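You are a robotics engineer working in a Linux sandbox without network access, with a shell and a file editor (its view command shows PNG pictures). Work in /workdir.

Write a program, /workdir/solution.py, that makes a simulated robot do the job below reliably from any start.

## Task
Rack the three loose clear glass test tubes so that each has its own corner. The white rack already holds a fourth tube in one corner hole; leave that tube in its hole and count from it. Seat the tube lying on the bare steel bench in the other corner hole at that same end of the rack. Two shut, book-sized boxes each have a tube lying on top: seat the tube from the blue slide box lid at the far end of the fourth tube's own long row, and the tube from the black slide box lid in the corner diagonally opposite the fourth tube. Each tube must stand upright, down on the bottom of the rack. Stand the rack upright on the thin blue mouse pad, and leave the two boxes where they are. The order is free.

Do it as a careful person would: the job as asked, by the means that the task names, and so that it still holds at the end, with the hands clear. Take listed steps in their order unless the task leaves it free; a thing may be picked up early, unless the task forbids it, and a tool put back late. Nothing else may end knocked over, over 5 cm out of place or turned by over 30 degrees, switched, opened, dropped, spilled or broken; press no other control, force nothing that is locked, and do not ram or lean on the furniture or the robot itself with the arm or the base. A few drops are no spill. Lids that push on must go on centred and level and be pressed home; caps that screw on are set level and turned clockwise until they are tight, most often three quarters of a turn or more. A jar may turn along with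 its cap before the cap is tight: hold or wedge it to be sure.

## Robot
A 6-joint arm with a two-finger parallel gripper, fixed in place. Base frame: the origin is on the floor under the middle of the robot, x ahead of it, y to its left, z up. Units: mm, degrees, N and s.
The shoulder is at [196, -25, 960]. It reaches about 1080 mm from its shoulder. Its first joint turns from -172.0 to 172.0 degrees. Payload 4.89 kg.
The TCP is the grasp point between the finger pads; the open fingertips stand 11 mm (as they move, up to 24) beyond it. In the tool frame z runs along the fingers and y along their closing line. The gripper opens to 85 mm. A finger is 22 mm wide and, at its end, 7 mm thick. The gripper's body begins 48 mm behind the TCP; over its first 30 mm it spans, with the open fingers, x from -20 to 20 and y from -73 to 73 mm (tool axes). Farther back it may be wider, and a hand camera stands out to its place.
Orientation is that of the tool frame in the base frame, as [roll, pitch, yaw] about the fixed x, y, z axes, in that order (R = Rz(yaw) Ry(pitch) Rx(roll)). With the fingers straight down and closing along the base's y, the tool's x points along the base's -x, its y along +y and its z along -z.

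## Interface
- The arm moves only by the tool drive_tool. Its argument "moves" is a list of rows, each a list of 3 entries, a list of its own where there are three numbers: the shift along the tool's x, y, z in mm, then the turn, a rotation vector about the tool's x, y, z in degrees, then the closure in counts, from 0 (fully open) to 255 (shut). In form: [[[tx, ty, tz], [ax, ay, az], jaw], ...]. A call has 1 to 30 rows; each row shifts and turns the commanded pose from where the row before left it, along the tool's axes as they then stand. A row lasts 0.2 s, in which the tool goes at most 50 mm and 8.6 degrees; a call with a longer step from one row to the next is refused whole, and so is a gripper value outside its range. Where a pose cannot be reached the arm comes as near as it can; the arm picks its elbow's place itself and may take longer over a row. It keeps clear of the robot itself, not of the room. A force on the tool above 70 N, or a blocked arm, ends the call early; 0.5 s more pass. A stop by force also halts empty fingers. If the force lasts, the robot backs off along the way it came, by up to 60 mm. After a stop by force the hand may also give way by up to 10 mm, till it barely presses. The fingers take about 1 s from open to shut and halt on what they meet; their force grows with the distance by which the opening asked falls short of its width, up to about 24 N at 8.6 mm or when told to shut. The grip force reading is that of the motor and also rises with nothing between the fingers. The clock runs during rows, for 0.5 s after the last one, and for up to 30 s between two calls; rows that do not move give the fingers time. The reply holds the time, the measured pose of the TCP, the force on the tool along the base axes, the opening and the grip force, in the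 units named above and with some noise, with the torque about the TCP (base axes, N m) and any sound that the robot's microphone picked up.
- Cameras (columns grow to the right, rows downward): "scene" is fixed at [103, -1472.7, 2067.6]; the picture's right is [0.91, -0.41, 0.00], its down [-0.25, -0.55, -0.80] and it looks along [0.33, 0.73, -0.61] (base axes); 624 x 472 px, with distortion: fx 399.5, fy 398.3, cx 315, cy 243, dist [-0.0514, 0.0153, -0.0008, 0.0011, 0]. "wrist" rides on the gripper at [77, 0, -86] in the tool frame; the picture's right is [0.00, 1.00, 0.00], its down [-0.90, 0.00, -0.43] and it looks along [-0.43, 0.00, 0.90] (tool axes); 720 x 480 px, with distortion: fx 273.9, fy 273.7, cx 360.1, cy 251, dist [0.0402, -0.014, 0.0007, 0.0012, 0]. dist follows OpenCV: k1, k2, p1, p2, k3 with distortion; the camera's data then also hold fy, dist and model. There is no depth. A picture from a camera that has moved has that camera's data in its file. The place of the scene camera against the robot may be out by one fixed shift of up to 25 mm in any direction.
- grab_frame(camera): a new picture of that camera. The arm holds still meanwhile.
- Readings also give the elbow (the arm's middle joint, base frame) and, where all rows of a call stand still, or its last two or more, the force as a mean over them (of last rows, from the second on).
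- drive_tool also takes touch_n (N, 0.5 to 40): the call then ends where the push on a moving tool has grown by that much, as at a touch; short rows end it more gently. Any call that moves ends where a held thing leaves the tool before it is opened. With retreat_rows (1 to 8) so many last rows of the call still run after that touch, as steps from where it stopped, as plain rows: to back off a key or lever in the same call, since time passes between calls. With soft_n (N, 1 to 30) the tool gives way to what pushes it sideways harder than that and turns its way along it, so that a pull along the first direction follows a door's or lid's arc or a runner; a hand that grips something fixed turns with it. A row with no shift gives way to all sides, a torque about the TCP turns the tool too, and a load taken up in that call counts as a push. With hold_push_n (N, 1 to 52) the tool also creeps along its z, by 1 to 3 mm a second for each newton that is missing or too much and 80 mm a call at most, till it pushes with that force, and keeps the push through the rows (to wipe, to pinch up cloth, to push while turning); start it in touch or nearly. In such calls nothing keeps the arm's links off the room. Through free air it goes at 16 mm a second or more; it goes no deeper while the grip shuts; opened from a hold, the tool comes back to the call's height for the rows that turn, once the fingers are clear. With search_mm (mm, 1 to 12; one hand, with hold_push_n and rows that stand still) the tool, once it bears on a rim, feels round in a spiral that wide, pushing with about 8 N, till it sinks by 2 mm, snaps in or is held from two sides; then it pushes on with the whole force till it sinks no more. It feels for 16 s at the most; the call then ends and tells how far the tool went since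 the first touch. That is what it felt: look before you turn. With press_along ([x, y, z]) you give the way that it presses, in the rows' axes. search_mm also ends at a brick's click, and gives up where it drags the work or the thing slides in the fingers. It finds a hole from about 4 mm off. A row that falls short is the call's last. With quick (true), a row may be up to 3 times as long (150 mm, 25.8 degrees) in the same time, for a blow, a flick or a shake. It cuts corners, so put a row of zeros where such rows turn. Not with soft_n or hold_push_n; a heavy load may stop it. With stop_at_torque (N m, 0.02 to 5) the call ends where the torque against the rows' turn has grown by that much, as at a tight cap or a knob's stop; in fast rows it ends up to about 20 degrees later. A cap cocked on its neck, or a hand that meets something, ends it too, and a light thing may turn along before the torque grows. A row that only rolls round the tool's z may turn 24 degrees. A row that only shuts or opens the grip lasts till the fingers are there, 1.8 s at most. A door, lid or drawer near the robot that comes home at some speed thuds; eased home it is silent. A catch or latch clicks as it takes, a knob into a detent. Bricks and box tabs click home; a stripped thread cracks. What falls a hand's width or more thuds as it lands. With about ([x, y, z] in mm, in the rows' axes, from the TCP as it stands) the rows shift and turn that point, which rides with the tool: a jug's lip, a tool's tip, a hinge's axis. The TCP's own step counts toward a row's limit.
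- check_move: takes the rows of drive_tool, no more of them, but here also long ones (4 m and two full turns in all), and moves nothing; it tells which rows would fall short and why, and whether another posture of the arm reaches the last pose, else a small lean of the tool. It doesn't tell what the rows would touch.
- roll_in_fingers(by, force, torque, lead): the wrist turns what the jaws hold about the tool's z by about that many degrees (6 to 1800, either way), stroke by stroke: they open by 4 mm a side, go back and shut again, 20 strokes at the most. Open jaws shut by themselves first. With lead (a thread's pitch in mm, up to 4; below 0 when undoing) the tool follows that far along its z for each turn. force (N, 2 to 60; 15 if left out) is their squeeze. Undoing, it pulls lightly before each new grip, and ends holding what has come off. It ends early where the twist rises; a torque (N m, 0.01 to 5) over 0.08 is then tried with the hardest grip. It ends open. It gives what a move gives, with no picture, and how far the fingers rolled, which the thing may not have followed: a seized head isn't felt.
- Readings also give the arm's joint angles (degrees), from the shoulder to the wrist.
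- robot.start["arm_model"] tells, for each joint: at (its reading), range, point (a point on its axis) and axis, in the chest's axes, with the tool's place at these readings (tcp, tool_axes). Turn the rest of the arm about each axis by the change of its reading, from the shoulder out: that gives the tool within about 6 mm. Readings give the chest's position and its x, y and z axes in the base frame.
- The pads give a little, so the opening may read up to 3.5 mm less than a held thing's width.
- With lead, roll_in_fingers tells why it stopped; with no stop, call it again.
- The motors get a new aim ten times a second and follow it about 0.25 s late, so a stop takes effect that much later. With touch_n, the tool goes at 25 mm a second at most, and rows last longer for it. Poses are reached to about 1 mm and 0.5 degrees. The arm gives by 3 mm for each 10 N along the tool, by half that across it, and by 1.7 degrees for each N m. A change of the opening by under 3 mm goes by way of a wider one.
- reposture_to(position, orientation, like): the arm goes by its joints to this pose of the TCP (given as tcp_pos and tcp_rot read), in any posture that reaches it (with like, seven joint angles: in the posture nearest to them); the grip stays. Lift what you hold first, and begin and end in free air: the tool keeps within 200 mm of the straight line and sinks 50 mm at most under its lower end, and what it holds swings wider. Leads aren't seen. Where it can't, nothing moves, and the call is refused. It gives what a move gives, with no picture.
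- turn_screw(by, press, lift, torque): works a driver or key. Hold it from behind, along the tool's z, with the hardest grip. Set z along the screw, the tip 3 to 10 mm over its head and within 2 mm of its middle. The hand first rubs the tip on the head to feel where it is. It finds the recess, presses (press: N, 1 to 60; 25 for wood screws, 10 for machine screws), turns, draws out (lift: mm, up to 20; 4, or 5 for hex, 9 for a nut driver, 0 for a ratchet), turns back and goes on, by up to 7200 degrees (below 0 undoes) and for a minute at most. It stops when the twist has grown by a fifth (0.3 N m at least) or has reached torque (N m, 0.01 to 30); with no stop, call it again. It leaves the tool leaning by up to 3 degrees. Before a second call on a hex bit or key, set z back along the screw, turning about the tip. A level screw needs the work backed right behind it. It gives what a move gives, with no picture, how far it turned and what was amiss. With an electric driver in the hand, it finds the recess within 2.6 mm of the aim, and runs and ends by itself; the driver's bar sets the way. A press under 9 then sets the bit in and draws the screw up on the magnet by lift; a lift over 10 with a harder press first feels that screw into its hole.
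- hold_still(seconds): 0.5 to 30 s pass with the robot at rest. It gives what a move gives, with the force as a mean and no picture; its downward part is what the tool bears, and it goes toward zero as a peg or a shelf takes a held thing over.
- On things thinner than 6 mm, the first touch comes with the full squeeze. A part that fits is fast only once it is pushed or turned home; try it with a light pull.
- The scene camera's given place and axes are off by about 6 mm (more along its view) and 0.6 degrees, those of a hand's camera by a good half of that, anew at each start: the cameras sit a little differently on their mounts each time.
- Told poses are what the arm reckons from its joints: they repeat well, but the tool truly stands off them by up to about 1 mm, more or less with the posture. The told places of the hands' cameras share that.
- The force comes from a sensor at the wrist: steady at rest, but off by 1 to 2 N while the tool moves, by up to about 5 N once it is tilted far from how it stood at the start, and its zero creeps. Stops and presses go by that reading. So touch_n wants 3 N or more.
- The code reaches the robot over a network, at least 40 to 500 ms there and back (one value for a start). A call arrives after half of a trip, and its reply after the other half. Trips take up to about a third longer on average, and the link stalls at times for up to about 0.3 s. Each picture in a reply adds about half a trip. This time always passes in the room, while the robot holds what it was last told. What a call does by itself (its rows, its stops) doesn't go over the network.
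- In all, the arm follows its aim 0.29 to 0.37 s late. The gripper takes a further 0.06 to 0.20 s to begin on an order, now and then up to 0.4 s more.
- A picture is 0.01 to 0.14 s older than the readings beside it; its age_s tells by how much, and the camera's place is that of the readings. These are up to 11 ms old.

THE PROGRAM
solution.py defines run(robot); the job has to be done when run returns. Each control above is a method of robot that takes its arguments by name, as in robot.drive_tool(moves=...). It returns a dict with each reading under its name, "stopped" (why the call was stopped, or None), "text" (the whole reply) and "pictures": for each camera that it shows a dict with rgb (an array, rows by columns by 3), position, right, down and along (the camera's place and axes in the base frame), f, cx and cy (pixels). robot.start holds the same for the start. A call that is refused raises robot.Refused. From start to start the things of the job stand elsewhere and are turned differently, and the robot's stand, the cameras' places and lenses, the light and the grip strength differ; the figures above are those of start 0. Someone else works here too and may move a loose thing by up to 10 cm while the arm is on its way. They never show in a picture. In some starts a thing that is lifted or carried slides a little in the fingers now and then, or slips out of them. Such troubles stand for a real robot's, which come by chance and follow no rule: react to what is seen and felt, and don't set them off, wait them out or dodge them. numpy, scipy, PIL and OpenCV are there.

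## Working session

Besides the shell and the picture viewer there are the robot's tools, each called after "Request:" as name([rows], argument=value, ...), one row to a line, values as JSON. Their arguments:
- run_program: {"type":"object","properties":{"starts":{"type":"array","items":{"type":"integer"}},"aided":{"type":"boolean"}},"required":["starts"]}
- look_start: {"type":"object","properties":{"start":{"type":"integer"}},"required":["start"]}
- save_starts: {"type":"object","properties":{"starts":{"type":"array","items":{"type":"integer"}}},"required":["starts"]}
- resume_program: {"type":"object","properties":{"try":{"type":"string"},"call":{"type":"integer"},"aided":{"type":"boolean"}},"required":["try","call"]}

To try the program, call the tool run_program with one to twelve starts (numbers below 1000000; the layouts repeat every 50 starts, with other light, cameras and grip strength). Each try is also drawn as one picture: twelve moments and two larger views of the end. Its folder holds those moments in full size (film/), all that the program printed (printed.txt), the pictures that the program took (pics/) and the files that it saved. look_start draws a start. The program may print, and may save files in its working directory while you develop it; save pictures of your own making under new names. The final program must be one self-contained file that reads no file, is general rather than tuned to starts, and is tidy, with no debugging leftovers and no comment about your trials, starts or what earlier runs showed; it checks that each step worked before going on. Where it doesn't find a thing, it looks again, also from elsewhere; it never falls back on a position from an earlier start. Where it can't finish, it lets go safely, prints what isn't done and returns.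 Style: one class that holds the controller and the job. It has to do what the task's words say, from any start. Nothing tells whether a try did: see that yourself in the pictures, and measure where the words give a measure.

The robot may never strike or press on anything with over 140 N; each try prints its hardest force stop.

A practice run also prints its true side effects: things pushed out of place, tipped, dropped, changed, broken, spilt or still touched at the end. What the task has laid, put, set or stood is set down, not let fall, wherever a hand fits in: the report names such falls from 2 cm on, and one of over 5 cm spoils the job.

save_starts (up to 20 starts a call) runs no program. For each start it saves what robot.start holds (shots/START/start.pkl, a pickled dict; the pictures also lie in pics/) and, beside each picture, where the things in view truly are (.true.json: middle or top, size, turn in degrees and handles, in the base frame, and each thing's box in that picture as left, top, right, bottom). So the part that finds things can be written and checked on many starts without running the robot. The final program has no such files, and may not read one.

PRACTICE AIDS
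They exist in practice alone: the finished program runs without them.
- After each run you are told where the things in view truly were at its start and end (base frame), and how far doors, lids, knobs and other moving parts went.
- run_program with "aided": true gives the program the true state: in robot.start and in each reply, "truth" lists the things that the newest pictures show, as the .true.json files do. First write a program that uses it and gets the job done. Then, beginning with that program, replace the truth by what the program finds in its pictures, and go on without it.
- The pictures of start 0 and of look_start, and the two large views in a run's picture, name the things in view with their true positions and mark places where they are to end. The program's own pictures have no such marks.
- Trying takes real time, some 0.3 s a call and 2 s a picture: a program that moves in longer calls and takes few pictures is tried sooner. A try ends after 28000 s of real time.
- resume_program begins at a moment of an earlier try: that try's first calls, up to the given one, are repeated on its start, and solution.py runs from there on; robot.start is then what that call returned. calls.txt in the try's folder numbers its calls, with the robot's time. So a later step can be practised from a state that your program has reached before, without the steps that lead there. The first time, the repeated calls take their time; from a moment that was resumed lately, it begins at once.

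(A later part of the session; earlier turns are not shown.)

```bash
cd /workdir && cat src/32_tube.py src/40_look.py
```

```text
    # ------------------------------------------------------------------ seeing glass

    def shows(self, view, points, support):
        """Which map points have the bare top of a support behind them in a view (None: the bench)."""
        eye = self.camera(view)[0]

        def behind(z):
            return eye + (points - eye) * (z - eye[2]) / (points[0, 0, 2] - eye[2])

        if support is None:
            over_bench = (eye - self.edge.at) @ self.edge.inward > 0
            clear = (behind(self.bench) - self.edge.at) @ self.edge.inward > (-20 if over_bench else -4)
        else:
            clear = self.covers(support, behind(self.top(support)), -3)
        for thing in self.things.values():
            if thing is not support and self.top(thing) > self.top(support):
                for z in np.linspace(thing.at[2], self.top(thing), 1 + int(thing.size[2] / 10)):
                    clear &= ~self.covers(thing, behind(z), 4)
        return clear

    def top(self, thing):
        return self.bench if thing is None else thing.at[2] + thing.size[2]

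    def spot_tubes(self, views, support, centre, radius, count=3):
        """Likely tubes lying on a support near a place, best first: long pairs of fine parallel lines."""
        centre = level(centre, self.top(support) + TUBE_RADIUS)
        step = 1.0
        points = self.grid(centre, 0, radius + 80, radius + 80, step)
        size, middle = len(points), len(points) // 2
        rows = np.arange(size)
        maps = []
        for view in views:
            image, valid = self.flatten(view, points)
            valid = valid * self.shows(view, points, support)
            if valid.sum() > 4000:
                eye = self.camera(view)[0]
                fine = np.abs(cv2.Sobel(cv2.blur(image, (13, 1)), cv2.CV_32F, 0, 2, ksize=3))
                maps.append((image, valid, eye, max(3.5 * np.median(fine[valid > 0]), 2.5)))
        near = np.hypot(*np.meshgrid(rows - middle, rows - middle)) * step <= radius
        peaks = []
        for yaw in np.arange(0, 180, 2.0) if maps else ():
            turn = cv2.getRotationMatrix2D((middle, middle), yaw, 1.0)
            total, seen = 0.0, 0.0
            for image, valid, eye, grain in maps:
                turned = cv2.blur(cv2.warpAffine(image, turn, (size, size), flags=cv2.INTER_CUBIC), (13, 1))
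                free = cv2.erode(cv2.warpAffine(valid, turn, (size, size), flags=cv2.INTER_NEAREST),
                                 np.ones((5, 15), np.uint8))
                fine = cv2.blur(cv2.Sobel(turned, cv2.CV_32F, 0, 2, ksize=3) ** 2, (1, 3))
                line = fine / (fine + np.float32(grain ** 2))
                aside = (rows - middle) * step - (eye - centre) @ heading(yaw + 90)
                half = TUBE_RADIUS * np.hypot(1, aside / (eye[2] - centre[2]))
                inner, outer = ([np.clip(np.int32(rows + side * width / step + 0.5), 0, size - 1)
                                 for side in (-1, 1)] for width in (half * 0.95, half * 1.35 + 2))
                both = free[inner[0]] * free[inner[1]]
                pair = (np.minimum(line[inner[0]], line[inner[1]]) - (line[outer[0]] + line[outer[1]]) / 2) * both
                total, seen = total + pair, seen + both
            length = (int(136 / step), 1)
            score = cv2.blur(total, length) / np.sqrt(np.maximum(cv2.blur(seen, length), 1) * len(maps)) * near
            for _ in range(count):
                row, col = np.unravel_index(score.argmax(), score.shape)
                place = centre + yawed(yaw)[:, :2] @ [col - middle, row - middle] * step
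                peaks.append(Record(at=place, yaw=yaw, support=support, score=float(score[row, col])))
                score[max(row - 20, 0):row + 20, max(col - 120, 0):col + 120] = 0
        return self.distinct(peaks, count)

    @staticmethod
    def distinct(tubes, count):
        """The best of these sightings that are not the same tube over again."""
        kept = []
        for tube in sorted(tubes, key=lambda tube: -tube.score):
            gaps = [np.abs((tube.at - other.at) @ yawed(other.yaw)) for other in kept]
            if len(kept) < count and all(gap[0] > 110 or gap[1] > 25 for gap in gaps):
                kept.append(tube)
        return kept

    def creases(self, view):
        """Per pixel, how clearly a fine line runs in each of twelve directions (0 to 1)."""
        if not hasattr(view, "creases"):
            smooth = blur(view.grey, 0.75)
            xx, xy, yy = (cv2.Sobel(smooth, cv2.CV_32F, *order, ksize=3) for order in ((2, 0), (1, 1), (0, 2)))
            layers = []
            for angle in np.arange(0, 180, 15.0):
                cos, sin, _ = heading(angle)
                stroke = np.zeros((9, 9), np.float32)
                for t in np.linspace(-2.5, 2.5, 21):
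                    stroke += np.outer(*(np.maximum(1 - np.abs(np.arange(-4, 5) - t * d), 0) for d in (sin, cos)))
                across = np.float32(sin * sin * xx - 2 * sin * cos * xy + cos * cos * yy)
                layers.append(cv2.filter2D(across, -1, stroke / stroke.sum()) ** 2)
            power = np.dstack(layers)
            grain = max(8 * np.median(power[::3, ::3][view.free[::3, ::3] > 0]), 3.0)
            around = blur(power.mean(-1), 1.5)[..., None]
            view.creases = np.float32(power / (power + grain + 0.7 * around))
        return view.creases

    def trace(self, view, curves):
        """How clearly each point of these curves (..., n, 3) lies on a line, and if it is in view."""
        pixels = self.project(view, curves)
        tangent = np.gradient(pixels, axis=-2)
        layer = np.int32(np.round(np.degrees(np.arctan2(tangent[..., 1], tangent[..., 0])) / 15)) % 12
        creases = self.creases(view)
        pixels = np.clip(pixels, 0, np.array(creases.shape[1::-1]) - 1.001)
        col, row = np.int32(pixels[..., 0]), np.int32(pixels[..., 1])
        u, v = pixels[..., 0] - col, pixels[..., 1] - row
        value = ((creases[row, col, layer] * (1 - u) + creases[row, col + 1, layer] * u) * (1 - v)
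                 + (creases[row + 1, col, layer] * (1 - u) + creases[row + 1, col + 1, layer] * u) * v)
        return value, view.free[row, col]

    def outline(self, view, part, ends, axis, grow=0.0, stretch=(0, 1)):
        """Curves that a part of a tube shows in a view, for an array of places of that part.

        "wall" is a stretch of both flanks, measured along the axis from each place; "mouth" is the
        rim; "foot" is the round end. The axis points out of the tube at the end that is meant.
        """
        sight = ends - self.camera(view)[0]
        side = np.cross(sight, axis)
        side /= np.linalg.norm(side, axis=-1, keepdims=True)
        ends, sight, side = ends[..., None, :], sight[..., None, :], side[..., None, :]
        radius = TUBE_RADIUS - 0.3 + grow
        if part == "wall":
            line = ends + np.linspace(*stretch, 40)[:, None] * axis[..., None, :]
            return np.stack([line - radius * side, line + radius * side], -3)
        if part == "mouth":
            turn = np.linspace(0, 2 * np.pi, 33)[:, None]
            return ends - 0.6 * axis + (radius + 0.6) * (np.cos(turn) * side + np.sin(turn) * np.cross(axis, side))
        turn = np.linspace(0.1, np.pi - 0.1, 20)[:, None]
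        out = np.cross(side, sight)
        out /= np.linalg.norm(out, axis=-1, keepdims=True)
        return ends - TUBE_RADIUS * axis + radius * (np.cos(turn) * side + np.sin(turn) * out)

    def evidence(self, views, part, ends, axis, stretch=(0, 1)):
        """How much better a part's outline fits the views than one drawn just outside it."""
        total, seen = 0.0, 0.0
        for view in views:
            value, free = self.trace(view, self.outline(view, part, ends, axis, 0.0, stretch))
            gap = max(2.5, 4.5 * np.linalg.norm(ends[0] - view.told_eye) / view.focal[0])
            outside = self.trace(view, self.outline(view, part, ends, axis, gap, stretch))[0]
            value, free = ((a.reshape(ends.shape[:-1] + (-1,))) for a in (value - 0.7 * outside, free))
            total, seen = total + (value * free).mean(-1), seen + free.mean(-1)
        return total / np.maximum(seen, 0.5 * len(views))

    def fit_tube(self, views, guess, slack=40.0):
        """Refine a lying tube in close views; its yaw then points from its foot to its mouth.

        score tells how well the flanks fit, ends how well the ends do, and sure by how much
        better they do than those of the tube turned end for end.
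        """
        at, yaw = guess.at, guess.yaw
        for span, fine in ((4.0, 0.5), (0.6, 0.15)):
            shifts, turns = np.meshgrid(*[np.arange(-span, span + 0.01, fine)] * 2)
            places = at + shifts.reshape(-1, 1) * heading(yaw + 90)
            axes = np.array([heading(yaw + 0.8 * turn) for turn in turns.ravel()])
            walls = self.evidence(views, "wall", places, axes, (-60, 60))
            at, yaw = places[walls.argmax()], azimuth(axes[walls.argmax()])
        slides = np.arange(-slack, slack + 0.01, 0.4)[:, None] * heading(yaw)
        fits = []
        for way in (yaw, yaw + 180):
            axis = heading(way)
            mouth = self.evidence(views, "mouth", at + slides + TUBE_HALF * axis, axis)
            foot = self.evidence(views, "foot", at + slides - TUBE_HALF * axis, -axis)
            score = mouth + cv2.dilate(foot[:, None], np.ones((5, 1)))[:, 0]
            fits.append((score.max() / 2, at + slides[score.argmax()], way))
        (ends, at, yaw), other = sorted(fits, key=lambda fit: -fit[0])
        return Record(at=at, yaw=wrap(yaw), support=guess.support, score=walls.max(), ends=ends,
                      sure=ends - other[0])

    def standing_tubes(self, views, rack, corners):
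        """For each corner hole, how clearly a seated tube shows in it, mouth up."""
        leans = np.stack(np.meshgrid(*[np.arange(-15, 15.1, 0.6)] * 2, [0.0]), -1).reshape(-1, 3)
        leans = leans[np.linalg.norm(leans, axis=1) <= 15]
        above = RACK_FLOOR + 2 * TUBE_HALF - RACK[2]
        scores = []
        for corner in corners:
            mouths = self.hole(rack, corner) + above * UP + leans
            axes = UP + leans / (2 * TUBE_HALF)
            rim = self.evidence(views, "mouth", mouths, UP)
            wall = self.evidence(views, "wall", mouths, axes, (-above + 12, -8))
            scores.append((0.65 * rim + 0.35 * wall).max())
        return np.array(scores)

    @staticmethod
    def hole(rack, corner):
        """Middle of a corner hole in the rack's top; a corner is a pair of signs along its axes."""
        return rack.at + yawed(rack.yaw) @ np.r_[HOLES[-1] * corner, RACK[2]]

    # ------------------------------------------------------------------ looking

    def snap(self):
        """A view from where the hand stands."""
        self.state = self.robot.hold_still(seconds=0.5)
        picture = self.robot.grab_frame(camera="wrist")["pictures"]["wrist"]
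        return self.make_view(picture, self.opening())

    def views_from(self, poses):
        """Views from those of the poses that the arm can safely get to."""
        return [self.snap() for pose in poses if self.room_at(*pose) > 10 and self.travel(*pose)]

    def look_down(self, target, height, turn=0.0):
        """A view from straight above a point, with the hand turned about that far from how it is."""
        now = azimuth(self.pose()[1][:, 0]) + turn
        roll = self.joints()[5]
        for rise, pull in ((0, 0), (0, 30), (30, 0), (30, 60), (70, 90), (120, 130)):
            eye = target + (height + rise) * UP - pull * heading(self.bearing(target))
            choices = []
            for angle in now + np.arange(-180, 180, 30.0):
                axes = hand(angle, 15)
                joints = self.inverse(eye - axes @ CAMERA, axes)
                if joints is not None and self.room_at(eye - axes @ CAMERA, axes) > 20:
                    cost = abs(angle - now) + 0.3 * abs(joints[5] - roll) + 4 * max(45 - joints[2], 0)
                    choices.append((cost, eye - axes @ CAMERA, axes))
            for _, place, axes in sorted(choices, key=lambda choice: choice[0])[:3]:
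                if self.travel(place, axes):
                    return [self.snap()]
        return []

    def overview_pose(self, bearing, radius=680.0):
        return self.base + radius * heading(bearing) + (self.bench + 340) * UP, hand(bearing + 180, 0)

    def survey(self):
        """Find the pad, the boxes, the bench's edge and the rack from above; returns the views."""
        start = self.bearing(self.things["pad"].at if self.things else self.pose()[0])
        bearings, views, found = [], [], {}
        for offset in (0, 22, -22, 44, -44, 66, -66, 88, -88, 11, -11, 33, -33):
            seen = [self.bearing(thing.at) for thing in found.values()]
            if abs(start + offset) > 150 or seen and min(abs(start + offset - b) for b in seen) > 45:
                continue
            bearings.append(start + offset)
            views += self.views_from([self.overview_pose(bearings[-1])])
            slabs = {kind: self.find_slab(views, kind, self.base, 1020) for kind in ("pad", "blue", "black") if views}
            found = {kind: slab for kind, slab in slabs.items() if slab}
            if len(found) == 3 and all(min(abs(self.bearing(thing.at) - b) for b in bearings) < 13
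                                       for thing in found.values()):
                break
        self.things.update(found)
        missing = [kind for kind in ("pad", "blue", "black") if kind not in self.things]
        if missing:
            raise RuntimeError("not found: " + ", ".join(missing))
        if self.edge is None:
            self.edge = self.find_edge(views, list(found.values()))
        return views

    def calibrate(self, views):
        """Work out how the wrist camera sits on its mount, from views of the pad."""
        for _ in range(2):
            pad = self.things["pad"]
            out = self.bearing(pad.at)
            aim = self.edge.at + self.edge.inward * min((pad.at - self.edge.at) @ self.edge.inward - 30, 250)
            aim = aim + heading(self.edge.yaw) * ((pad.at - aim) @ heading(self.edge.yaw))
            poses = []
            for turn, tilt, distance, aside in ((180, 0, 240, 0), (180, -30, 290, 0), (-90, 10, 230, -50),
                                                (-30, 35, 280, 0), (90, 10, 310, 50)):
                axes = hand(out + turn, tilt)
                eye = aim + aside * heading(out + 90) - distance * (axes @ [-0.26, 0, 0.97])
                poses.append((eye - axes @ CAMERA, axes))
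            close = self.views_from(poses)
            for _ in range(2):
                fit = self.fit_mount(close + views, pad) if close else None
                if fit is None or fit[2] > 0.7:
                    break
                self.mount, self.bench = fit[0], fit[1] - PAD[2]
            else:
                for thing in [self.edge, *self.things.values()]:
                    thing.at = level(thing.at, self.bench)
                return close
            views = self.survey()
        raise RuntimeError("the wrist camera could not be calibrated")

    def note_rack(self, views, centre, radius):
        """Look for the rack in views and keep the sighting, with its corners named as before."""
        before, pad = self.things.get("rack"), self.things["pad"]
        rack = self.find_rack(views, centre, radius, before.at[2] if before else self.bench)
        if rack is None:
            return None
        foot = self.top(pad) if self.covers(pad, rack.at) else self.bench
        if abs(foot - rack.at[2]) > 1:
            rack = self.find_rack(views, rack.at, 12, foot) or rack
        if before:
            rack.yaw = before.yaw + (rack.yaw - before.yaw + 90) % 180 - 90
        self.things["rack"] = rack
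        return rack

    def inspect_rack(self):
        """Find the rack and look at it closely; returns how clearly each corner holds a tube."""
        for attempt in range(4):
            if "rack" not in self.things or attempt > 1:
                middle = (self.things["blue"].at + self.things["black"].at) / 2
                if self.note_rack(self.survey(), middle, 520) is None:
                    continue
            rough = self.things["rack"]
            views = self.look_down(rough.at, 320 + 30 * attempt)
            rack = self.note_rack(views, rough.at, 130) if views else None
            if rack is None or np.linalg.norm(rack.at - rough.at) > 40:
                continue
            clear = self.standing_tubes(views, rack, CORNERS)
            if np.any((clear > 0.3) & (clear < 0.5)) or clear.max() < 0.5:
                views += self.look_down(rack.at + 25 * heading(self.edge.yaw - 90), 290, 60)
                clear = self.standing_tubes(views, rack, CORNERS)
            if self.filled and (sum(clear[CORNERS.index((-x, -y))] for x, y in self.filled)
                                > sum(clear[CORNERS.index(corner)] for corner in self.filled) + 0.2):
                rack.yaw, clear = rack.yaw + 180, clear[::-1]
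            return dict(zip(CORNERS, clear))
        raise RuntimeError("the rack was not found standing")

    def low_views(self):
        """Slanting views along the bench's front, in which bare steel mirrors no lamps."""
        ends = [(self.things[kind].at - self.edge.at) @ heading(self.edge.yaw) for kind in ("black", "blue")]
        places = [self.edge.at + along * heading(self.edge.yaw) - 45 * self.edge.inward + 175 * UP
                  for along in np.linspace(*ends, 6)[1:-1]]
        return self.views_from([(place, hand(self.edge.yaw - 90, -25)) for place in places])

    def spot_on_bench(self, views):
        """Likely tubes on the bare bench, from one box to past the other."""
        ends = sorted((self.things[kind].at - self.edge.at) @ heading(self.edge.yaw) for kind in ("black", "blue"))
        sightings = []
        for along in np.linspace(ends[0] + 60, ends[1] - 60, 4):
            centre = self.edge.at + along * heading(self.edge.yaw) + 115 * self.edge.inward
            sightings += self.spot_tubes(views, None, centre, 175)
        return self.distinct(sightings, 5)

    def examine(self, guess):
        """Look at a likely tube from above both its ends; the tube if it is one, else None."""
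        views = []
        for height, turn in ((175, 0), (165, 90)):
            ends = [guess.at + side * 68 * heading(guess.yaw) for side in (-1, 1)]
            for end in sorted(ends, key=lambda end: np.linalg.norm(end - self.pose()[0])):
                views += self.look_down(end, height, turn)
                turn = 0
            if not views:
                return None
            guess = self.fit_tube(views, guess, 65)
            if guess.score < 0.25:
                return None
            if guess.score > 0.35 and guess.ends > 0.3 and guess.sure > 0.09:
                return guess
        return guess if guess.ends > 0.27 and guess.sure > 0.04 else None

    def find_tube(self, name):
        """A close sighting of a loose tube, sought ever farther from where it was last; or None."""
        last, refuted = self.tubes[name], []
        others = [tube for other, tube in self.tubes.items() if other != name]

        def nearby():
            views = self.look_down(last.at, 270)
            for kind in ("pad", "blue", "black"):
                if np.linalg.norm(self.things[kind].at - last.at) < 160:
                    self.things[kind] = self.find_slab(views, kind, self.things[kind].at, 120) or self.things[kind]
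            return [tube for support in (None, self.things["pad"], self.things["blue"], self.things["black"])
                    for tube in self.spot_tubes(views, support, last.at, 150)]

        def anywhere():
            views = self.survey()
            self.note_rack(views, self.things["rack"].at, 150)
            views += self.low_views()
            return self.spot_on_bench(views) + [
                tube for kind in ("pad", "blue", "black")
                for tube in self.spot_tubes(views, self.things[kind], self.things[kind].at, 120)]

        for search in (lambda: [last], nearby, anywhere):
            likely = [tube for tube in search() if tube.score > 0.18 and all(
                len(self.distinct([tube, other], 2)) == 2 for other in others + refuted)]
            for guess in self.distinct(likely, 3):
                self.tubes[name] = guess
                tube = self.examine(guess)
                if tube:
                    self.tubes[name] = tube
                    return tube
                if guess is not last:
                    refuted.append(guess)
        self.tubes[name] = last
        return None
```

```bash
cd /workdir && cat src/50_job.py dev/debug.py dev/build.sh dev/off.py
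```

```text
    # ------------------------------------------------------------------ the rack

    def within_roll(self, place_for, angle, tilt):
        """The pose for a hand azimuth, turned by up to 7 degrees if the last joint needs it; or None."""
        for slip in (0, 2.5, -2.5, 5, -5, 7, -7):
            axes = hand(angle + slip, tilt)
            if self.inverse(place_for(axes), axes) is not None:
                return place_for(axes), axes
            if self.inverse(place_for(axes), axes, spare_roll=10) is None:
                break
        return None

    def rack_is_placed(self):
        """Whether the rack is wholly on the pad, broadside on, with the fourth tube in its far row."""
        rack = self.things["rack"]
        feet = [rack.at + yawed(rack.yaw)[:, :2] @ (np.array(corner) * RACK[:2] / 2) for corner in CORNERS]
        facing = self.fourth[1] * heading(rack.yaw + 90) @ self.edge.inward
        return self.covers(self.things["pad"], np.array(feet), 2).all() and facing > 0.85

    def move_rack(self):
        """Carry the rack to the pad, low over the bench, and set it down."""
        rack, pad = self.things["rack"], self.things["pad"]
        if self.vacated is None:
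            self.vacated = rack.at
        camera_side = 0 if self.fourth[0] < 0 else 180
        height = RACK[2] - 32 + fingertip(RACK[1])
        grasp = self.within_roll(lambda _: rack.at + height * UP, rack.yaw + camera_side, 0)
        self.grip(OPEN)
        if grasp is None or not self.travel(grasp[0] + 60 * UP, grasp[1]):
            return
        seen = self.note_rack([self.snap()], rack.at, 130)
        if seen is None or np.linalg.norm(seen.at - rack.at) > 4:
            return
        self.settle(grasp[0] + 60 * UP, grasp[1])
        if self.feel(-60 * UP, 4.0, 5.0) or abs(self.grip(0) - RACK[1] + 1) > 5:
            self.let_go(OPEN, 70 * UP)
            return
        spheres = [(x, y, height - 12, 12) for x in (-86, -43, 0, 43, 86) for y in (-24, 24)]
        self.held = Record(width=self.opening(), spheres=spheres)
        yaw = self.edge.yaw + (0 if self.fourth[1] > 0 else 180)
        goal = level(pad.at - 22 * self.edge.inward, self.top(pad) + height)
        if self.carry_level(goal, hand(yaw + camera_side, 0)):
            rack.at, rack.yaw = goal - height * UP, yaw
        else:
            place, axes = self.pose()
            rack.at, rack.yaw = level(place, self.bench), azimuth(axes[:, 0]) - camera_side
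        self.things["rack"] = rack
        if self.holding():
            lower = self.pose()[0][2] - rack.at[2] - height
            if not self.feel(-(lower - 8) * UP, 2.5):
                self.feel(-14 * UP)
        self.let_go(OPEN, 70 * UP)

    def carry_level(self, goal, axes):
        """Carry the rack straight to just over a pose, no higher than the things on the way need."""
        place, start = self.pose()
        last = self.inverse(goal, axes)
        if last is None:
            return False
        first = self.joints()
        turn = last[0] - first[0] - last[5] + first[5]
        turn += wrap(azimuth(axes[:, 0]) - azimuth(start[:, 0]) - turn)
        blocks = [block for name, block in self.obstacles(False).items()
                  if name != "rack" and name not in CORNERS]
        for lift in (45, 65, 90):
            path = [(level(place + share * (goal - place), place[2] + lift),
                     hand(azimuth(start[:, 0]) + np.clip(1.4 * share - 0.2, 0, 1) * turn, 0))
                    for share in np.linspace(0, 1, 22)]
            solved = [self.inverse(*pose, spare_roll=2) for pose in path]
            if all(joints is not None and self.gap(self.body(joints, RACK[1]), blocks) > 5 for joints in solved):
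                return self.shift(lift * UP, 8.0) and self.drive(path, (20.0, 7.0)) and self.holding()
        return False

    def let_go(self, opening, retreat):
        self.grip(opening)
        self.held = None
        self.shift(retreat, 12.0)

    # ------------------------------------------------------------------ the tubes

    def grasp_pose(self, tube, angle, tilt, along):
        """Pose in which the pads take a lying tube, along mm from its middle towards its mouth."""
        cos, sin = np.cos(np.radians(tilt)), abs(np.sin(np.radians(tilt)))
        depth = fingertip(2 * TUBE_RADIUS) + (11 * sin + 1.5 - TUBE_RADIUS) / cos
        point = tube.at + along * heading(tube.yaw)
        return self.within_roll(lambda axes: point - depth * axes[:, 2], angle, tilt)

    def can_reach_down(self, tube, pose, name):
        """Whether the open hand can come down to a pose at a lying tube and go up again."""
        under = [kind for kind, thing in self.things.items() if self.top(thing) < tube.at[2]]
        return pose is not None and all(
            self.room_at(pose[0] + rise * UP, pose[1], TUBE_OPENING, ["bench", name + " tube", *under]) > 4
            for rise in (0, 20, 45))

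    def racking_grasp(self, name, tube):
        """A grasp near the mouth from which the tube can be stood up, or None."""
        for along in (48, 38, 28):
            for tilt in (15, 25, 35, 10):
                pose = self.grasp_pose(tube, tube.yaw + 180, tilt, along)
                if self.can_reach_down(tube, pose, name):
                    return pose
        return None

    def pick(self, name, tube, pose):
        """Take a lying tube and lift it; True if it is in the fingers then."""
        hover = pose[0] + 45 * UP
        self.grip(TUBE_OPENING)
        if not self.travel(hover, pose[1]):
            return False
        seen = self.fit_tube([self.snap()], tube, 12)
        if seen.score < 0.25 or seen.ends < 0.2 or np.linalg.norm(seen.at - tube.at) > 6:
            return False
        self.settle(hover, pose[1])
        touched = self.feel(-37 * UP, 4.0) or self.feel(-(self.pose()[0][2] - pose[0][2]) * UP)
        if touched and self.pose()[0][2] > pose[0][2] + 3:
            self.shift(hover - self.pose()[0])
            return False
        self.settle(pose[0] + 2 * touched * UP, pose[1])
        if abs(self.grip(0) - 2 * TUBE_RADIUS + 1) > 4:
            self.let_go(TUBE_OPENING, 45 * UP)
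            return False
        place, axes = self.pose()
        axis = axes.T @ heading(tube.yaw) * [1, 0, 1]
        self.hold_tube(axes.T @ (tube.at - place) * [1, 0, 1], axis / np.linalg.norm(axis))
        del self.tubes[name]
        return self.shift(45 * UP, 10.0) and self.holding()

    def hold_tube(self, middle, axis):
        """Note a tube's middle and its axis (foot to mouth) in the tool frame."""
        spheres = [(*(middle + along * axis), TUBE_RADIUS) for along in np.linspace(-67, 67, 9)]
        self.held = Record(width=self.opening(), middle=middle, axis=axis, spheres=spheres)

    def lay_down(self, name):
        """Lay the held tube on free bench, turned so that a racking grasp reaches it."""
        blocks = [block for kind, block in self.obstacles().items() if kind != "bench"] + [self.things["pad"]]
        side = heading(self.edge.yaw)
        home = self.edge.at + side * ((self.vacated - self.edge.at) @ side) + 135 * self.edge.inward
        pitch = np.degrees(np.arctan2(self.held.axis[2], self.held.axis[0]))
        tilt, reverse = (pitch + 90) % 180 - 90, 180 * (abs(pitch) > 90)
        for aside in (0, 40, -40, 80, -80, 130, -130, 200, -200, 300, -300):
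            for turn in (35, -35, 60, -60, 90, -90):
                tube = Record(at=level(home + aside * side, self.bench + TUBE_RADIUS), support=None, score=1.0,
                              yaw=self.edge.yaw - 90 + turn)
                spheres = np.array([(*(tube.at + along * heading(tube.yaw)), 8) for along in range(-67, 68, 19)])
                axes = hand(tube.yaw + reverse, tilt)
                place = tube.at - axes @ self.held.middle
                if (self.gap(spheres, blocks) > 25 and self.can_reach_down(tube, (place, axes), name)
                        and self.racking_grasp(name, tube) and self.route(place + 40 * UP, axes)):
                    if not (self.travel(place + 40 * UP, axes) and self.holding()):
                        return False
                    if not self.feel(-32 * UP, 2.5):
                        self.feel(-11 * UP, 0.7)
                    self.shift(0.8 * UP)
                    self.let_go(TUBE_OPENING, 50 * UP)
                    self.tubes[name] = tube
                    return True
        return False

    def bring_nearer(self, name, tube):
        """Take a tube in any way that reaches it and lay it down where it is handier."""
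        choices = [(abs(tilt) + 0.35 * abs(along), angle, tilt, along) for angle in (tube.yaw, tube.yaw + 180)
                   for tilt in (0, 10, -10, 20, -20, 30) for along in (0, 25, -25, 48, -48)]
        for _, angle, tilt, along in sorted(choices):
            pose = self.grasp_pose(tube, angle, tilt, along)
            if self.can_reach_down(tube, pose, name):
                return self.pick(name, tube, pose) and self.lay_down(name)
        return False

    def seat(self, corner):
        """Stand the held tube in a corner hole, down on the rack's floor, and let go of it."""
        for _ in range(3):
            rack = self.things["rack"]
            front = rack.yaw - 90 * self.fourth[1]
            axes = hand(front, -25)
            eye = rack.at + (RACK[2] + 235) * UP + 105 * heading(front)
            if not (self.travel(eye - axes @ CAMERA, axes) and self.holding()):
                return False
            seen = self.note_rack([self.snap()], rack.at, 130)
            if seen is None:
                return False
            if np.linalg.norm(seen.at - rack.at) > 20:
                continue
            front = seen.yaw - 90 * self.fourth[1]
            axes = hand(front, -np.degrees(np.arctan2(self.held.axis[0], self.held.axis[2])) % 180 - 180)
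            foot = axes @ (self.held.middle - TUBE_HALF * self.held.axis)
            entry = self.hole(seen, corner) - foot
            if not (self.travel(entry + 20 * UP, axes) and self.holding()):
                return False
            self.settle(entry + 20 * UP, axes)
            self.snap()
            floor = entry[2] - RACK[2] + RACK_FLOOR
            if not (self.feel(-14 * UP, 3.0) or self.feel(-16 * UP, 1.0) or self.feel(-53 * UP, 2.0)):
                self.feel(-20 * UP, 0.7)
            if self.pose()[0][2] < floor + 6:
                self.shift(0.7 * UP)
                self.let_go(TUBE_OPENING - 6, 55 * heading(front) + 20 * UP)
                return True
            self.shift((entry[2] + 25 - self.pose()[0][2]) * UP, 8.0)
        return False

    def rack_tube(self, name, corner):
        """Get one loose tube into its corner; True once it is seen standing there."""
        for _ in range(7):
            self.grip(OPEN)
            tube = self.find_tube(name)
            if tube is None:
                return False
            pose = self.racking_grasp(name, tube)
            if pose is None:
                self.bring_nearer(name, tube)
            elif self.pick(name, tube, pose) and self.seat(corner):
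                self.filled.append(corner)
                self.grip(OPEN)
                if self.inspect_rack()[corner] > 0.33:
                    return True
                self.filled.remove(corner)
            if self.holding() and not self.lay_down(name) and self.holding():
                raise RuntimeError(f"no place to put the {name} tube down")
            self.held = None
            if name not in self.tubes:
                self.tubes[name] = Record(at=level(self.pose()[0], self.bench + TUBE_RADIUS), yaw=0.0,
                                          support=None, score=0.0)
        return False

    # ------------------------------------------------------------------ the job

    def take_stock(self):
        """Find everything that the job needs."""
        place, axes = self.pose()
        self.drive([(level(place, max(place[2], self.bench + 340)), axes)])
        views = self.survey()
        self.note_rack(views, (self.things["blue"].at + self.things["black"].at) / 2, 520)
        close = self.calibrate(views)
        views += self.low_views()
        on_bench = self.spot_on_bench(views)
        for kind in ("blue", "black"):
            box = self.things[kind]
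            self.tubes[kind] = self.spot_tubes(views, box, box.at, 100)[0]
        self.tubes["bench"] = on_bench[0]
        clear = self.inspect_rack()
        self.fourth = max(clear, key=clear.get)
        self.filled = [self.fourth]

    def place_rack(self):
        for _ in range(5):
            if self.rack_is_placed():
                return True
            self.move_rack()
            self.inspect_rack()
        return self.rack_is_placed()

    def run(self):
        self.take_stock()
        self.place_rack()
        end, row = self.fourth
        for name, corner in (("bench", (end, -row)), ("blue", (-end, row)), ("black", (-end, -row))):
            print(name, self.rack_tube(name, corner))
        self.travel(*self.overview_pose(self.bearing(self.things["pad"].at), 600))


def run(robot):
    TubeRacker(robot).run()


import pickle as _pk, traceback as _tb
_LOG=[];_LINES=[];_DEPTH=[0]
np.set_printoptions(precision=1,suppress=True,linewidth=200)
def _f(x):
    if isinstance(x,Record):
        if hasattr(x,'rgb'): return f'view{x.n}'
        return '{'+' '.join(f'{k}={_f(v)}' for k,v in vars(x).items() if k not in('size','support','spheres'))+'}'
    if isinstance(x,(float,np.floating)): return f'{x:.2f}'
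    if isinstance(x,np.ndarray):
        if x.shape==(3,3): return f'R(az{azimuth(np.cross(x[:,1],-UP)):.0f} t{np.degrees(np.arctan2(x[2,0],-x[2,2])):.0f})'
        return np.array2string(x,precision=2 if np.abs(x).max()<20 else 1)
    if isinstance(x,(list,tuple)): return '('+','.join(_f(i) for i in x)+')'
    if isinstance(x,dict): return '{'+','.join(f'{k}:{_f(v)}' for k,v in x.items())+'}'
    return str(x)
def _say(s): _LINES.append('  '*_DEPTH[0]+s)
def _wrap(n,deep):
    f=getattr(TubeRacker,n)
    def g(self,*a,**k):
        if deep: _say(f'> {n}{_f(a)} t={self.state["time_s"]}');_DEPTH[0]+=1
        try: r=f(self,*a,**k)
        finally: _DEPTH[0]-=deep
        if deep: _say(f'< {n} {_f(r)}')
        elif n in('feel','grip'): _say(f'{n}{_f(a)} {_f(r)} p={self.state["tcp_pos"]} F={self.state["force"]} w={self.opening()}')
        elif n=='travel':
            if not r: _say(f'TRAVEL FAILED {_f(a)}')
        elif n=='drive':
            if not r: _say(f'STOP {self.state["stopped"]} call{_CALLS[0]} w={self.opening()} '+' | '.join(l for l in self.state['text'].split('\n') if 'sound' in l or 'heard' in l))
        else: _say(f'{n}{_f(a)} -> {_f(r)}')
        return r
    setattr(TubeRacker,n,g)
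for _n in 'survey calibrate inspect_rack examine find_tube move_rack pick lay_down bring_nearer seat rack_tube place_rack take_stock'.split():
    if hasattr(TubeRacker,_n): _wrap(_n,1)
for _n in 'feel grip travel drive note_rack fit_tube fit_mount spot_on_bench carry_level measure_held standing_tubes'.split():
    if hasattr(TubeRacker,_n): _wrap(_n,0)
_CALLS=[0]
class _Spy:
    def __init__(s,r): s.r=r;s.start=r.start;s.last=None;s.Refused=r.Refused
    def __getattr__(s,n):
        def g(**k):
            _CALLS[0]+=1;o=getattr(s.r,n)(**k)
            if n=='grab_frame': s.last=o
            for key in o:
                if 'sound' in key or 'heard' in key: _say(f'SOUND {o[key]} call{_CALLS[0]}')
            return o
        return g
_snap=TubeRacker.snap
def _snap2(self):
    v=_snap(self);v.n=len(_LOG);o=self.robot.last
    pic=dict(o['pictures']['wrist']);pic['rgb']=cv2.imencode('.png',pic['rgb'])[1]
    _LOG.append(dict(pic=pic,w=self.opening(),pose=self.pose(),truth=o.get('truth'),held=self.held,call=_CALLS[0],mount=self.mount,bench=self.bench,
        things=_pk.loads(_pk.dumps(self.things)),tubes=_pk.loads(_pk.dumps(self.tubes)),edge=self.edge,filled=list(self.filled)))
    if self.held is not None and o.get('truth') and hasattr(self.held,'axis'):
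        p,R=self.pose();c=p+R@self.held.middle
        t=min((t for t in o['truth'] if t['name']=='test tube'),key=lambda t:np.linalg.norm(t['centre']-c))
        _say(f'view{v.n} call{_CALLS[0]} held err(tool) {_f(R.T@(t["centre"]-c))} tilt {t["tilt"]} yaw {t["yaw"]} want {np.degrees(np.arcsin((R@self.held.axis)[2])):.1f}')
    return v
TubeRacker.snap=_snap2
def run(robot):
    try: TubeRacker(_Spy(robot)).run()
    except Exception: print(_tb.format_exc()[-900:])
    finally:
        open('trace.txt','w').write('\n'.join(_LINES)+'\n');_pk.dump(_LOG,open('log.pkl','wb'))
#!/bin/bash
cd /workdir; cat src/[0-9]*.py > solution.py
[ "$1" = debug ] && cat dev/debug.py >> solution.py
python3 -m py_compile solution.py && wc -l solution.py
import glob,pickle,sys,time,json
import numpy as np,cv2
from sheet import sheet
src=open('/workdir/src/00_head.py').read()+'class Job:\n'+''.join(open(f).read() for f in sorted(glob.glob('/workdir/src/[23]*.py')))
exec(compile(src,'job','exec'))
RUNS=[('006',0),('006',1),('006',5)]+[('007',s) for s in (3,8,10,11,12,15,17,24)]
def job(run,s,cal=True):
    j=Job();j.mount=np.zeros(6);j.bench=850.;j.base=np.array([60.,0,0])
    L=pickle.load(open(f'/workdir/runs/{run}_start{s}/log.pkl','rb'))
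    V={}
    for l in L: V.setdefault(l['tag'],[]).append(j.make_view(l['pic'],l['w']))
    T={}
    for l in L:
        for t in l['truth']:
            if 'centre' not in t or 'yaw' not in t: continue
            n=t['name'];c=t['centre']
            if n=='test tube': n='fourth' if t['tilt']>45 else 'bench' if c[2]<870 else 'blue' if c[0]>600 else 'black'
            if n=='slide box lid': n='bluebox' if c[0]>600 else 'blackbox'
            T[n]=Record(at=np.array(c),yaw=t['yaw'],size=t['size'])
    T['pad']=T['mouse pad'];T['rack']=T['test tube rack']
    T['bluebox']=Record(at=T['blackbox'].at+[600.3,559.3,0],yaw=45,size=BOX)
    if cal:
        for _ in range(2): m,z,r=j.fit_mount(V['pad']+V['survey']+V.get('low',[]),T['pad']);j.mount=m;j.bench=z-3
    return j,V,T
```

```bash
cd /workdir && ls runs/008_start2 runs/008_start2/film && cat runs/008_start2/trace.txt | cut -c1-220
```

```text
runs/008_start2:
calls.txt
film
film.png
log.pkl
pics
printed.txt
solution.py
trace.txt

runs/008_start2/film:
00_0s.png
01_19s.png
02_43s.png
03_61s.png
04_85s.png
05_134s.png
06_179s.png
07_213s.png
08_259s.png
09_305s.png
10_359s.png
11_424s.png
> take_stock() t=0.0
  > survey() t=1.6
  < survey (view0,view1,view2,view3)
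  note_rack((view0,view1,view2,view3),[ 496.3 -487.   850. ],520) -> {at=[ 423.7 -567.6  850. ] yaw=44.90 score=0.64}
  > calibrate((view0,view1,view2,view3)) t=29.2
    fit_mount((view4,view5,view6,view7,view8,view0,view1,view2,view3),{at=[ 666.3 -444.   850. ] yaw=49.50 score=0.71}) -> ([-0.41  0.87  2.8  -0.22 -0.2  -0.08],853.19,0.13)
    fit_mount((view4,view5,view6,view7,view8,view0,view1,view2,view3),{at=[ 666.3 -444.   850. ] yaw=49.50 score=0.71}) -> ([-0.4   0.85  2.79 -0.21 -0.2  -0.08],853.19,0.14)
  < calibrate (view4,view5,view6,view7,view8)
  spot_on_bench((view0,view1,view2,view3,view9,view10,view11,view12)) -> ({at=[ 596.7 -282.2  858.2] yaw=30.00 score=0.63},{at=[ 699.2 -220.4  858.2] yaw=32.00 score=0.21},{at=[ 491.8 -345.4  858.2] yaw=32.00 score=0.06}
  > inspect_rack() t=86.2
    note_rack((view13),[ 423.7 -567.6  850.2],130) -> {at=[ 425.4 -566.2  850.2] yaw=44.90 score=0.98}
    standing_tubes((view13),{at=[ 425.4 -566.2  850.2] yaw=44.90 score=0.98},((-1,-1),(-1,1),(1,-1),(1,1))) -> [0.69 0.22 0.26 0.25]
  < inspect_rack {(-1, -1):0.69,(-1, 1):0.22,(1, -1):0.26,(1, 1):0.25}
< take_stock None
> place_rack() t=117.8
  > move_rack() t=117.8
    grip(85.00) 85.20 p=[461.1, -604.8, 1067.0] F=[0.3, -0.6, -0.7] w=85.2
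    note_rack((view14),[ 425.4 -566.2  850.2],130) -> {at=[ 425.2 -566.5  850.2] yaw=44.98 score=0.98}
    feel([ -0.  -0. -60.],4.00,5.00) False p=[425.1, -565.2, 910.4] F=[0.0, -0.3, 0.6] w=85.2
    grip(0) 67.20 p=[425.1, -565.3, 910.7] F=[0.3, 0.1, 0.5] w=67.2
    carry_level([ 650.8 -428.4  912.9],R(az45 t0)) -> True
    feel([ -0.   -0.  -34.3],2.50) False p=[650.3, -428.2, 921.5] F=[0.1, 0.0, -0.5] w=67.2
    STOP stopped in row 12: the force on the tool changed by as much as was asked; the commanded pose now lies on the row's line, as far along as the tool got call56 w=67.2 
    feel([ -0.  -0. -14.]) True p=[650.1, -428.7, 913.2] F=[-0.4, -0.9, 0.9] w=67.2
    grip(85.00) 85.20 p=[650.2, -428.7, 913.2] F=[-0.1, -0.2, 0.3] w=85.2
  < move_rack None
  > inspect_rack() t=156.0
    note_rack((view15),[ 650.8 -428.4  853.2],130) -> {at=[ 650.4 -430.1  853.2] yaw=404.41 score=0.98}
    standing_tubes((view15),{at=[ 650.4 -430.1  853.2] yaw=404.41 score=0.98},((-1,-1),(-1,1),(1,-1),(1,1))) -> [0.66 0.27 0.23 0.18]
  < inspect_rack {(-1, -1):0.66,(-1, 1):0.27,(1, -1):0.23,(1, 1):0.18}
< place_rack True
> rack_tube(bench,(-1,1)) t=159.5
  grip(85.00) 85.20 p=[615.0, -465.0, 1070.0] F=[0.0, 0.1, 0.7] w=85.2
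  > find_tube(bench) t=161.4
    > examine({at=[ 596.7 -282.2  858.2] yaw=30.00 score=0.63}) t=161.4
      fit_tube((view16,view17),{at=[ 596.7 -282.2  858.2] yaw=30.00 score=0.63},65) -> {at=[ 592.3 -283.7  858.2] yaw=30.28 score=0.61 ends=0.49 sure=0.25}
    < examine {at=[ 592.3 -283.7  858.2] yaw=30.28 score=0.61 ends=0.49 sure=0.25}
  < find_tube {at=[ 592.3 -283.7  858.2] yaw=30.28 score=0.61 ends=0.49 sure=0.25}
  > pick(bench,{at=[ 592.3 -283.7  858.2] yaw=30.28 score=0.61 ends=0.49 sure=0.25},([ 638.4 -256.8  878.1],R(az-150 t15))) t=170.2
    grip(34.00) 34.40 p=[618.6, -284.7, 929.9] F=[-0.2, -0.4, 1.0] w=34.4
    fit_tube((view18),{at=[ 592.3 -283.7  858.2] yaw=30.28 score=0.61 ends=0.49 sure=0.25},12) -> {at=[ 592.9 -284.   858.2] yaw=30.00 score=0.59 ends=0.40 sure=0.15}
    feel([ -0.  -0. -37.],4.00) False p=[638.5, -256.7, 885.3] F=[-0.5, -0.4, -0.7] w=34.4
    feel([-0.   -0.   -7.21]) False p=[638.2, -256.5, 878.1] F=[-0.6, 0.1, -0.9] w=34.4
    grip(0) 16.00 p=[638.4, -256.5, 877.4] F=[-0.2, -0.2, -0.7] w=16.0
  < pick True
  > seat((-1,1)) t=197.3
    view19 call83 held err(tool) [ 1.33 -0.06 -0.08] tilt 40 yaw -46.0 want 40.2
    note_rack((view19),[ 650.4 -430.1  853.2],130) -> {at=[ 649.3 -430.2  853.2] yaw=404.63 score=0.80}
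    view20 call88 held err(tool) [1.26 0.5  0.04] tilt 90 yaw 172.0 want 89.9
    feel([ -0.  -0. -14.],3.00) False p=[570.4, -457.6, 1062.4] F=[-2.6, -0.4, 3.0] w=16.0
    feel([ -0.  -0. -16.],1.00) False p=[570.4, -458.2, 1045.8] F=[-2.8, -0.6, 3.0] w=16.0
    feel([ -0.  -0. -53.],2.00) False p=[570.2, -458.2, 993.5] F=[-2.5, -0.6, 2.9] w=16.0
    STOP stopped in row 13: the force on the tool changed by as much as was asked; the commanded pose now lies on the row's line, as far along as the tool got call92 w=16.0 
    feel([ -0.  -0. -20.],0.70) True p=[569.8, -457.9, 986.3] F=[-2.2, -0.6, 4.0] w=16.0
    grip(28.00) 28.40 p=[570.1, -458.7, 987.1] F=[-2.3, 0.1, 2.7] w=28.4
  < seat True
  grip(85.00) 85.20 p=[531.1, -419.4, 1006.7] F=[-2.6, -0.8, 2.4] w=85.2
  > inspect_rack() t=237.6
    note_rack((view21),[ 649.3 -430.2  853.2],130) -> {at=[ 650.6 -429.9  853.2] yaw=404.74 score=0.97}
    standing_tubes((view21),{at=[ 650.6 -429.9  853.2] yaw=404.74 score=0.97},((-1,-1),(-1,1),(1,-1),(1,1))) -> [0.59 0.58 0.19 0.18]
  < inspect_rack {(-1, -1):0.59,(-1, 1):0.58,(1, -1):0.19,(1, 1):0.18}
< rack_tube True
> rack_tube(blue,(1,-1)) t=245.7
  grip(85.00) 85.20 p=[636.5, -480.6, 1071.1] F=[0.2, -0.4, 0.3] w=85.2
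  > find_tube(blue) t=247.6
    > examine({at=[ 838.8 -197.2  892.2] yaw=170.00 score=0.38}) t=247.6
      fit_tube((view22,view23),{at=[ 838.8 -197.2  892.2] yaw=170.00 score=0.38},65) -> {at=[ 853.3 -199.2  892.2] yaw=169.72 score=0.67 ends=0.49 sure=0.25}
    < examine {at=[ 853.3 -199.2  892.2] yaw=169.72 score=0.67 ends=0.49 sure=0.25}
  < find_tube {at=[ 853.3 -199.2  892.2] yaw=169.72 score=0.67 ends=0.49 sure=0.25}
  > pick(blue,{at=[ 853.3 -199.2  892.2] yaw=169.72 score=0.67 ends=0.49 sure=0.25},([ 800.8 -189.7  912.1],R(az-10 t15))) t=256.6
    grip(34.00) 34.00 p=[870.1, -246.9, 964.1] F=[-0.3, 0.1, 1.3] w=34.0
    fit_tube((view24),{at=[ 853.3 -199.2  892.2] yaw=169.72 score=0.67 ends=0.49 sure=0.25},12) -> {at=[ 851.4 -198.7  892.2] yaw=169.88 score=0.65 ends=0.47 sure=0.17}
    feel([ -0.  -0. -37.],4.00) False p=[800.3, -189.2, 919.4] F=[-0.4, 0.1, 1.7] w=34.0
    feel([-0.   -0.   -7.31]) False p=[800.4, -189.3, 912.2] F=[-0.4, 0.5, 1.9] w=34.0
    grip(0) 16.00 p=[800.2, -189.4, 911.4] F=[-0.2, 0.1, 1.5] w=16.0
  < pick True
  > seat((1,-1)) t=280.2
    view25 call121 held err(tool) [-0.58 -0.7  -0.47] tilt 40 yaw -45.0 want 39.9
    note_rack((view25),[ 650.6 -429.9  853.2],130) -> {at=[ 650.3 -429.2  853.2] yaw=404.20 score=0.77}
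    view26 call126 held err(tool) [-0.65 -0.2  -0.77] tilt 90 yaw 121.0 want 89.8
    feel([ -0.  -0. -14.],3.00) False p=[702.1, -374.4, 1064.1] F=[-2.6, -0.9, 3.1] w=16.0
    feel([ -0.  -0. -16.],1.00) False p=[701.1, -374.4, 1047.6] F=[-2.9, -0.6, 2.8] w=16.0
    feel([ -0.  -0. -53.],2.00) False p=[700.6, -374.4, 994.6] F=[-2.4, -0.4, 2.8] w=16.0
    STOP stopped in row 18: the force on the tool changed by as much as was asked; the commanded pose now lies on the row's line, as far along as the tool got call130 w=16.0 
    feel([ -0.  -0. -20.],0.70) True p=[701.5, -374.1, 984.6] F=[-2.3, -0.4, 3.6] w=16.0
    grip(28.00) 28.40 p=[701.4, -374.1, 985.7] F=[-2.6, -0.6, 2.4] w=28.4
  < seat True
  grip(85.00) 85.20 p=[663.3, -334.5, 1005.4] F=[-2.7, -1.1, 2.1] w=85.2
  > inspect_rack() t=323.5
    note_rack((view27),[ 650.3 -429.2  853.2],130) -> {at=[ 650.4 -430.1  853.2] yaw=404.88 score=0.94}
    standing_tubes((view27),{at=[ 650.4 -430.1  853.2] yaw=404.88 score=0.94},((-1,-1),(-1,1),(1,-1),(1,1))) -> [0.62 0.53 0.56 0.17]
  < inspect_rack {(-1, -1):0.62,(-1, 1):0.53,(1, -1):0.56,(1, 1):0.17}
< rack_tube True
> rack_tube(black,(1,1)) t=331.6
  grip(85.00) 85.20 p=[635.0, -478.5, 1070.9] F=[0.2, -0.1, 0.1] w=85.2
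  > find_tube(black) t=333.5
    > examine({at=[ 177.3 -731.   892.2] yaw=90.00 score=0.44}) t=333.5
      fit_tube((view28,view29),{at=[ 177.3 -731.   892.2] yaw=90.00 score=0.44},65) -> {at=[ 178.1 -736.   892.2] yaw=-90.28 score=0.69 ends=0.54 sure=0.23}
    < examine {at=[ 178.1 -736.   892.2] yaw=-90.28 score=0.69 ends=0.54 sure=0.23}
  < find_tube {at=[ 178.1 -736.   892.2] yaw=-90.28 score=0.69 ends=0.54 sure=0.23}
  > pick(black,{at=[ 178.1 -736.   892.2] yaw=-90.28 score=0.69 ends=0.54 sure=0.23},([ 177.9 -789.3  912.1],R(az90 t15))) t=344.9
    grip(34.00) 34.40 p=[126.8, -811.1, 964.1] F=[-0.6, 0.2, 1.4] w=34.4
    fit_tube((view30),{at=[ 178.1 -736.   892.2] yaw=-90.28 score=0.69 ends=0.54 sure=0.23},12) -> {at=[ 178.  -736.4  892.2] yaw=-90.16 score=0.73 ends=0.59 sure=0.24}
    feel([ -0.  -0. -37.],4.00) False p=[177.8, -789.9, 919.8] F=[0.2, 0.0, 0.0] w=34.4
    feel([-0.   -0.   -7.71]) False p=[177.7, -788.9, 912.4] F=[0.0, -0.4, 0.7] w=34.4
    grip(0) 16.00 p=[177.5, -789.0, 911.5] F=[-0.3, -0.4, 0.2] w=16.0
  < pick True
  > seat((1,1)) t=369.2
    view31 call159 held err(tool) [ 2.02 -0.32  0.36] tilt 41 yaw -44.0 want 40.7
    note_rack((view31),[ 650.4 -430.1  853.2],130) -> {at=[ 650.2 -429.2  853.2] yaw=404.56 score=0.77}
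    view32 call164 held err(tool) [1.91 0.12 0.27] tilt 90 yaw 50.0 want 89.8
    feel([ -0.  -0. -14.],3.00) False p=[679.8, -351.5, 1062.7] F=[-2.3, -0.8, 2.3] w=16.0
    feel([ -0.  -0. -16.],1.00) False p=[679.6, -351.5, 1045.9] F=[-2.7, -0.6, 2.5] w=16.0
    feel([ -0.  -0. -53.],2.00) False p=[679.6, -351.1, 993.0] F=[-2.3, -0.5, 2.6] w=16.0
    STOP stopped in row 13: the force on the tool changed by as much as was asked; the commanded pose now lies on the row's line, as far along as the tool got call168 w=16.0 
    feel([ -0.  -0. -20.],0.70) True p=[679.6, -351.2, 986.8] F=[-2.5, -0.5, 3.8] w=16.0
    grip(28.00) 28.40 p=[679.7, -350.8, 987.3] F=[-2.8, -0.3, 2.3] w=28.4
  < seat True
  grip(85.00) 85.20 p=[640.6, -311.7, 1007.0] F=[-2.6, -0.8, 2.4] w=85.2
  > inspect_rack() t=411.1
    note_rack((view33),[ 650.2 -429.2  853.2],130) -> {at=[ 650.7 -429.9  853.2] yaw=404.21 score=0.92}
    standing_tubes((view33),{at=[ 650.7 -429.9  853.2] yaw=404.21 score=0.92},((-1,-1),(-1,1),(1,-1),(1,1))) -> [0.62 0.57 0.56 0.56]
  < inspect_rack {(-1, -1):0.62,(-1, 1):0.57,(1, -1):0.56,(1, 1):0.56}
< rack_tube True
```

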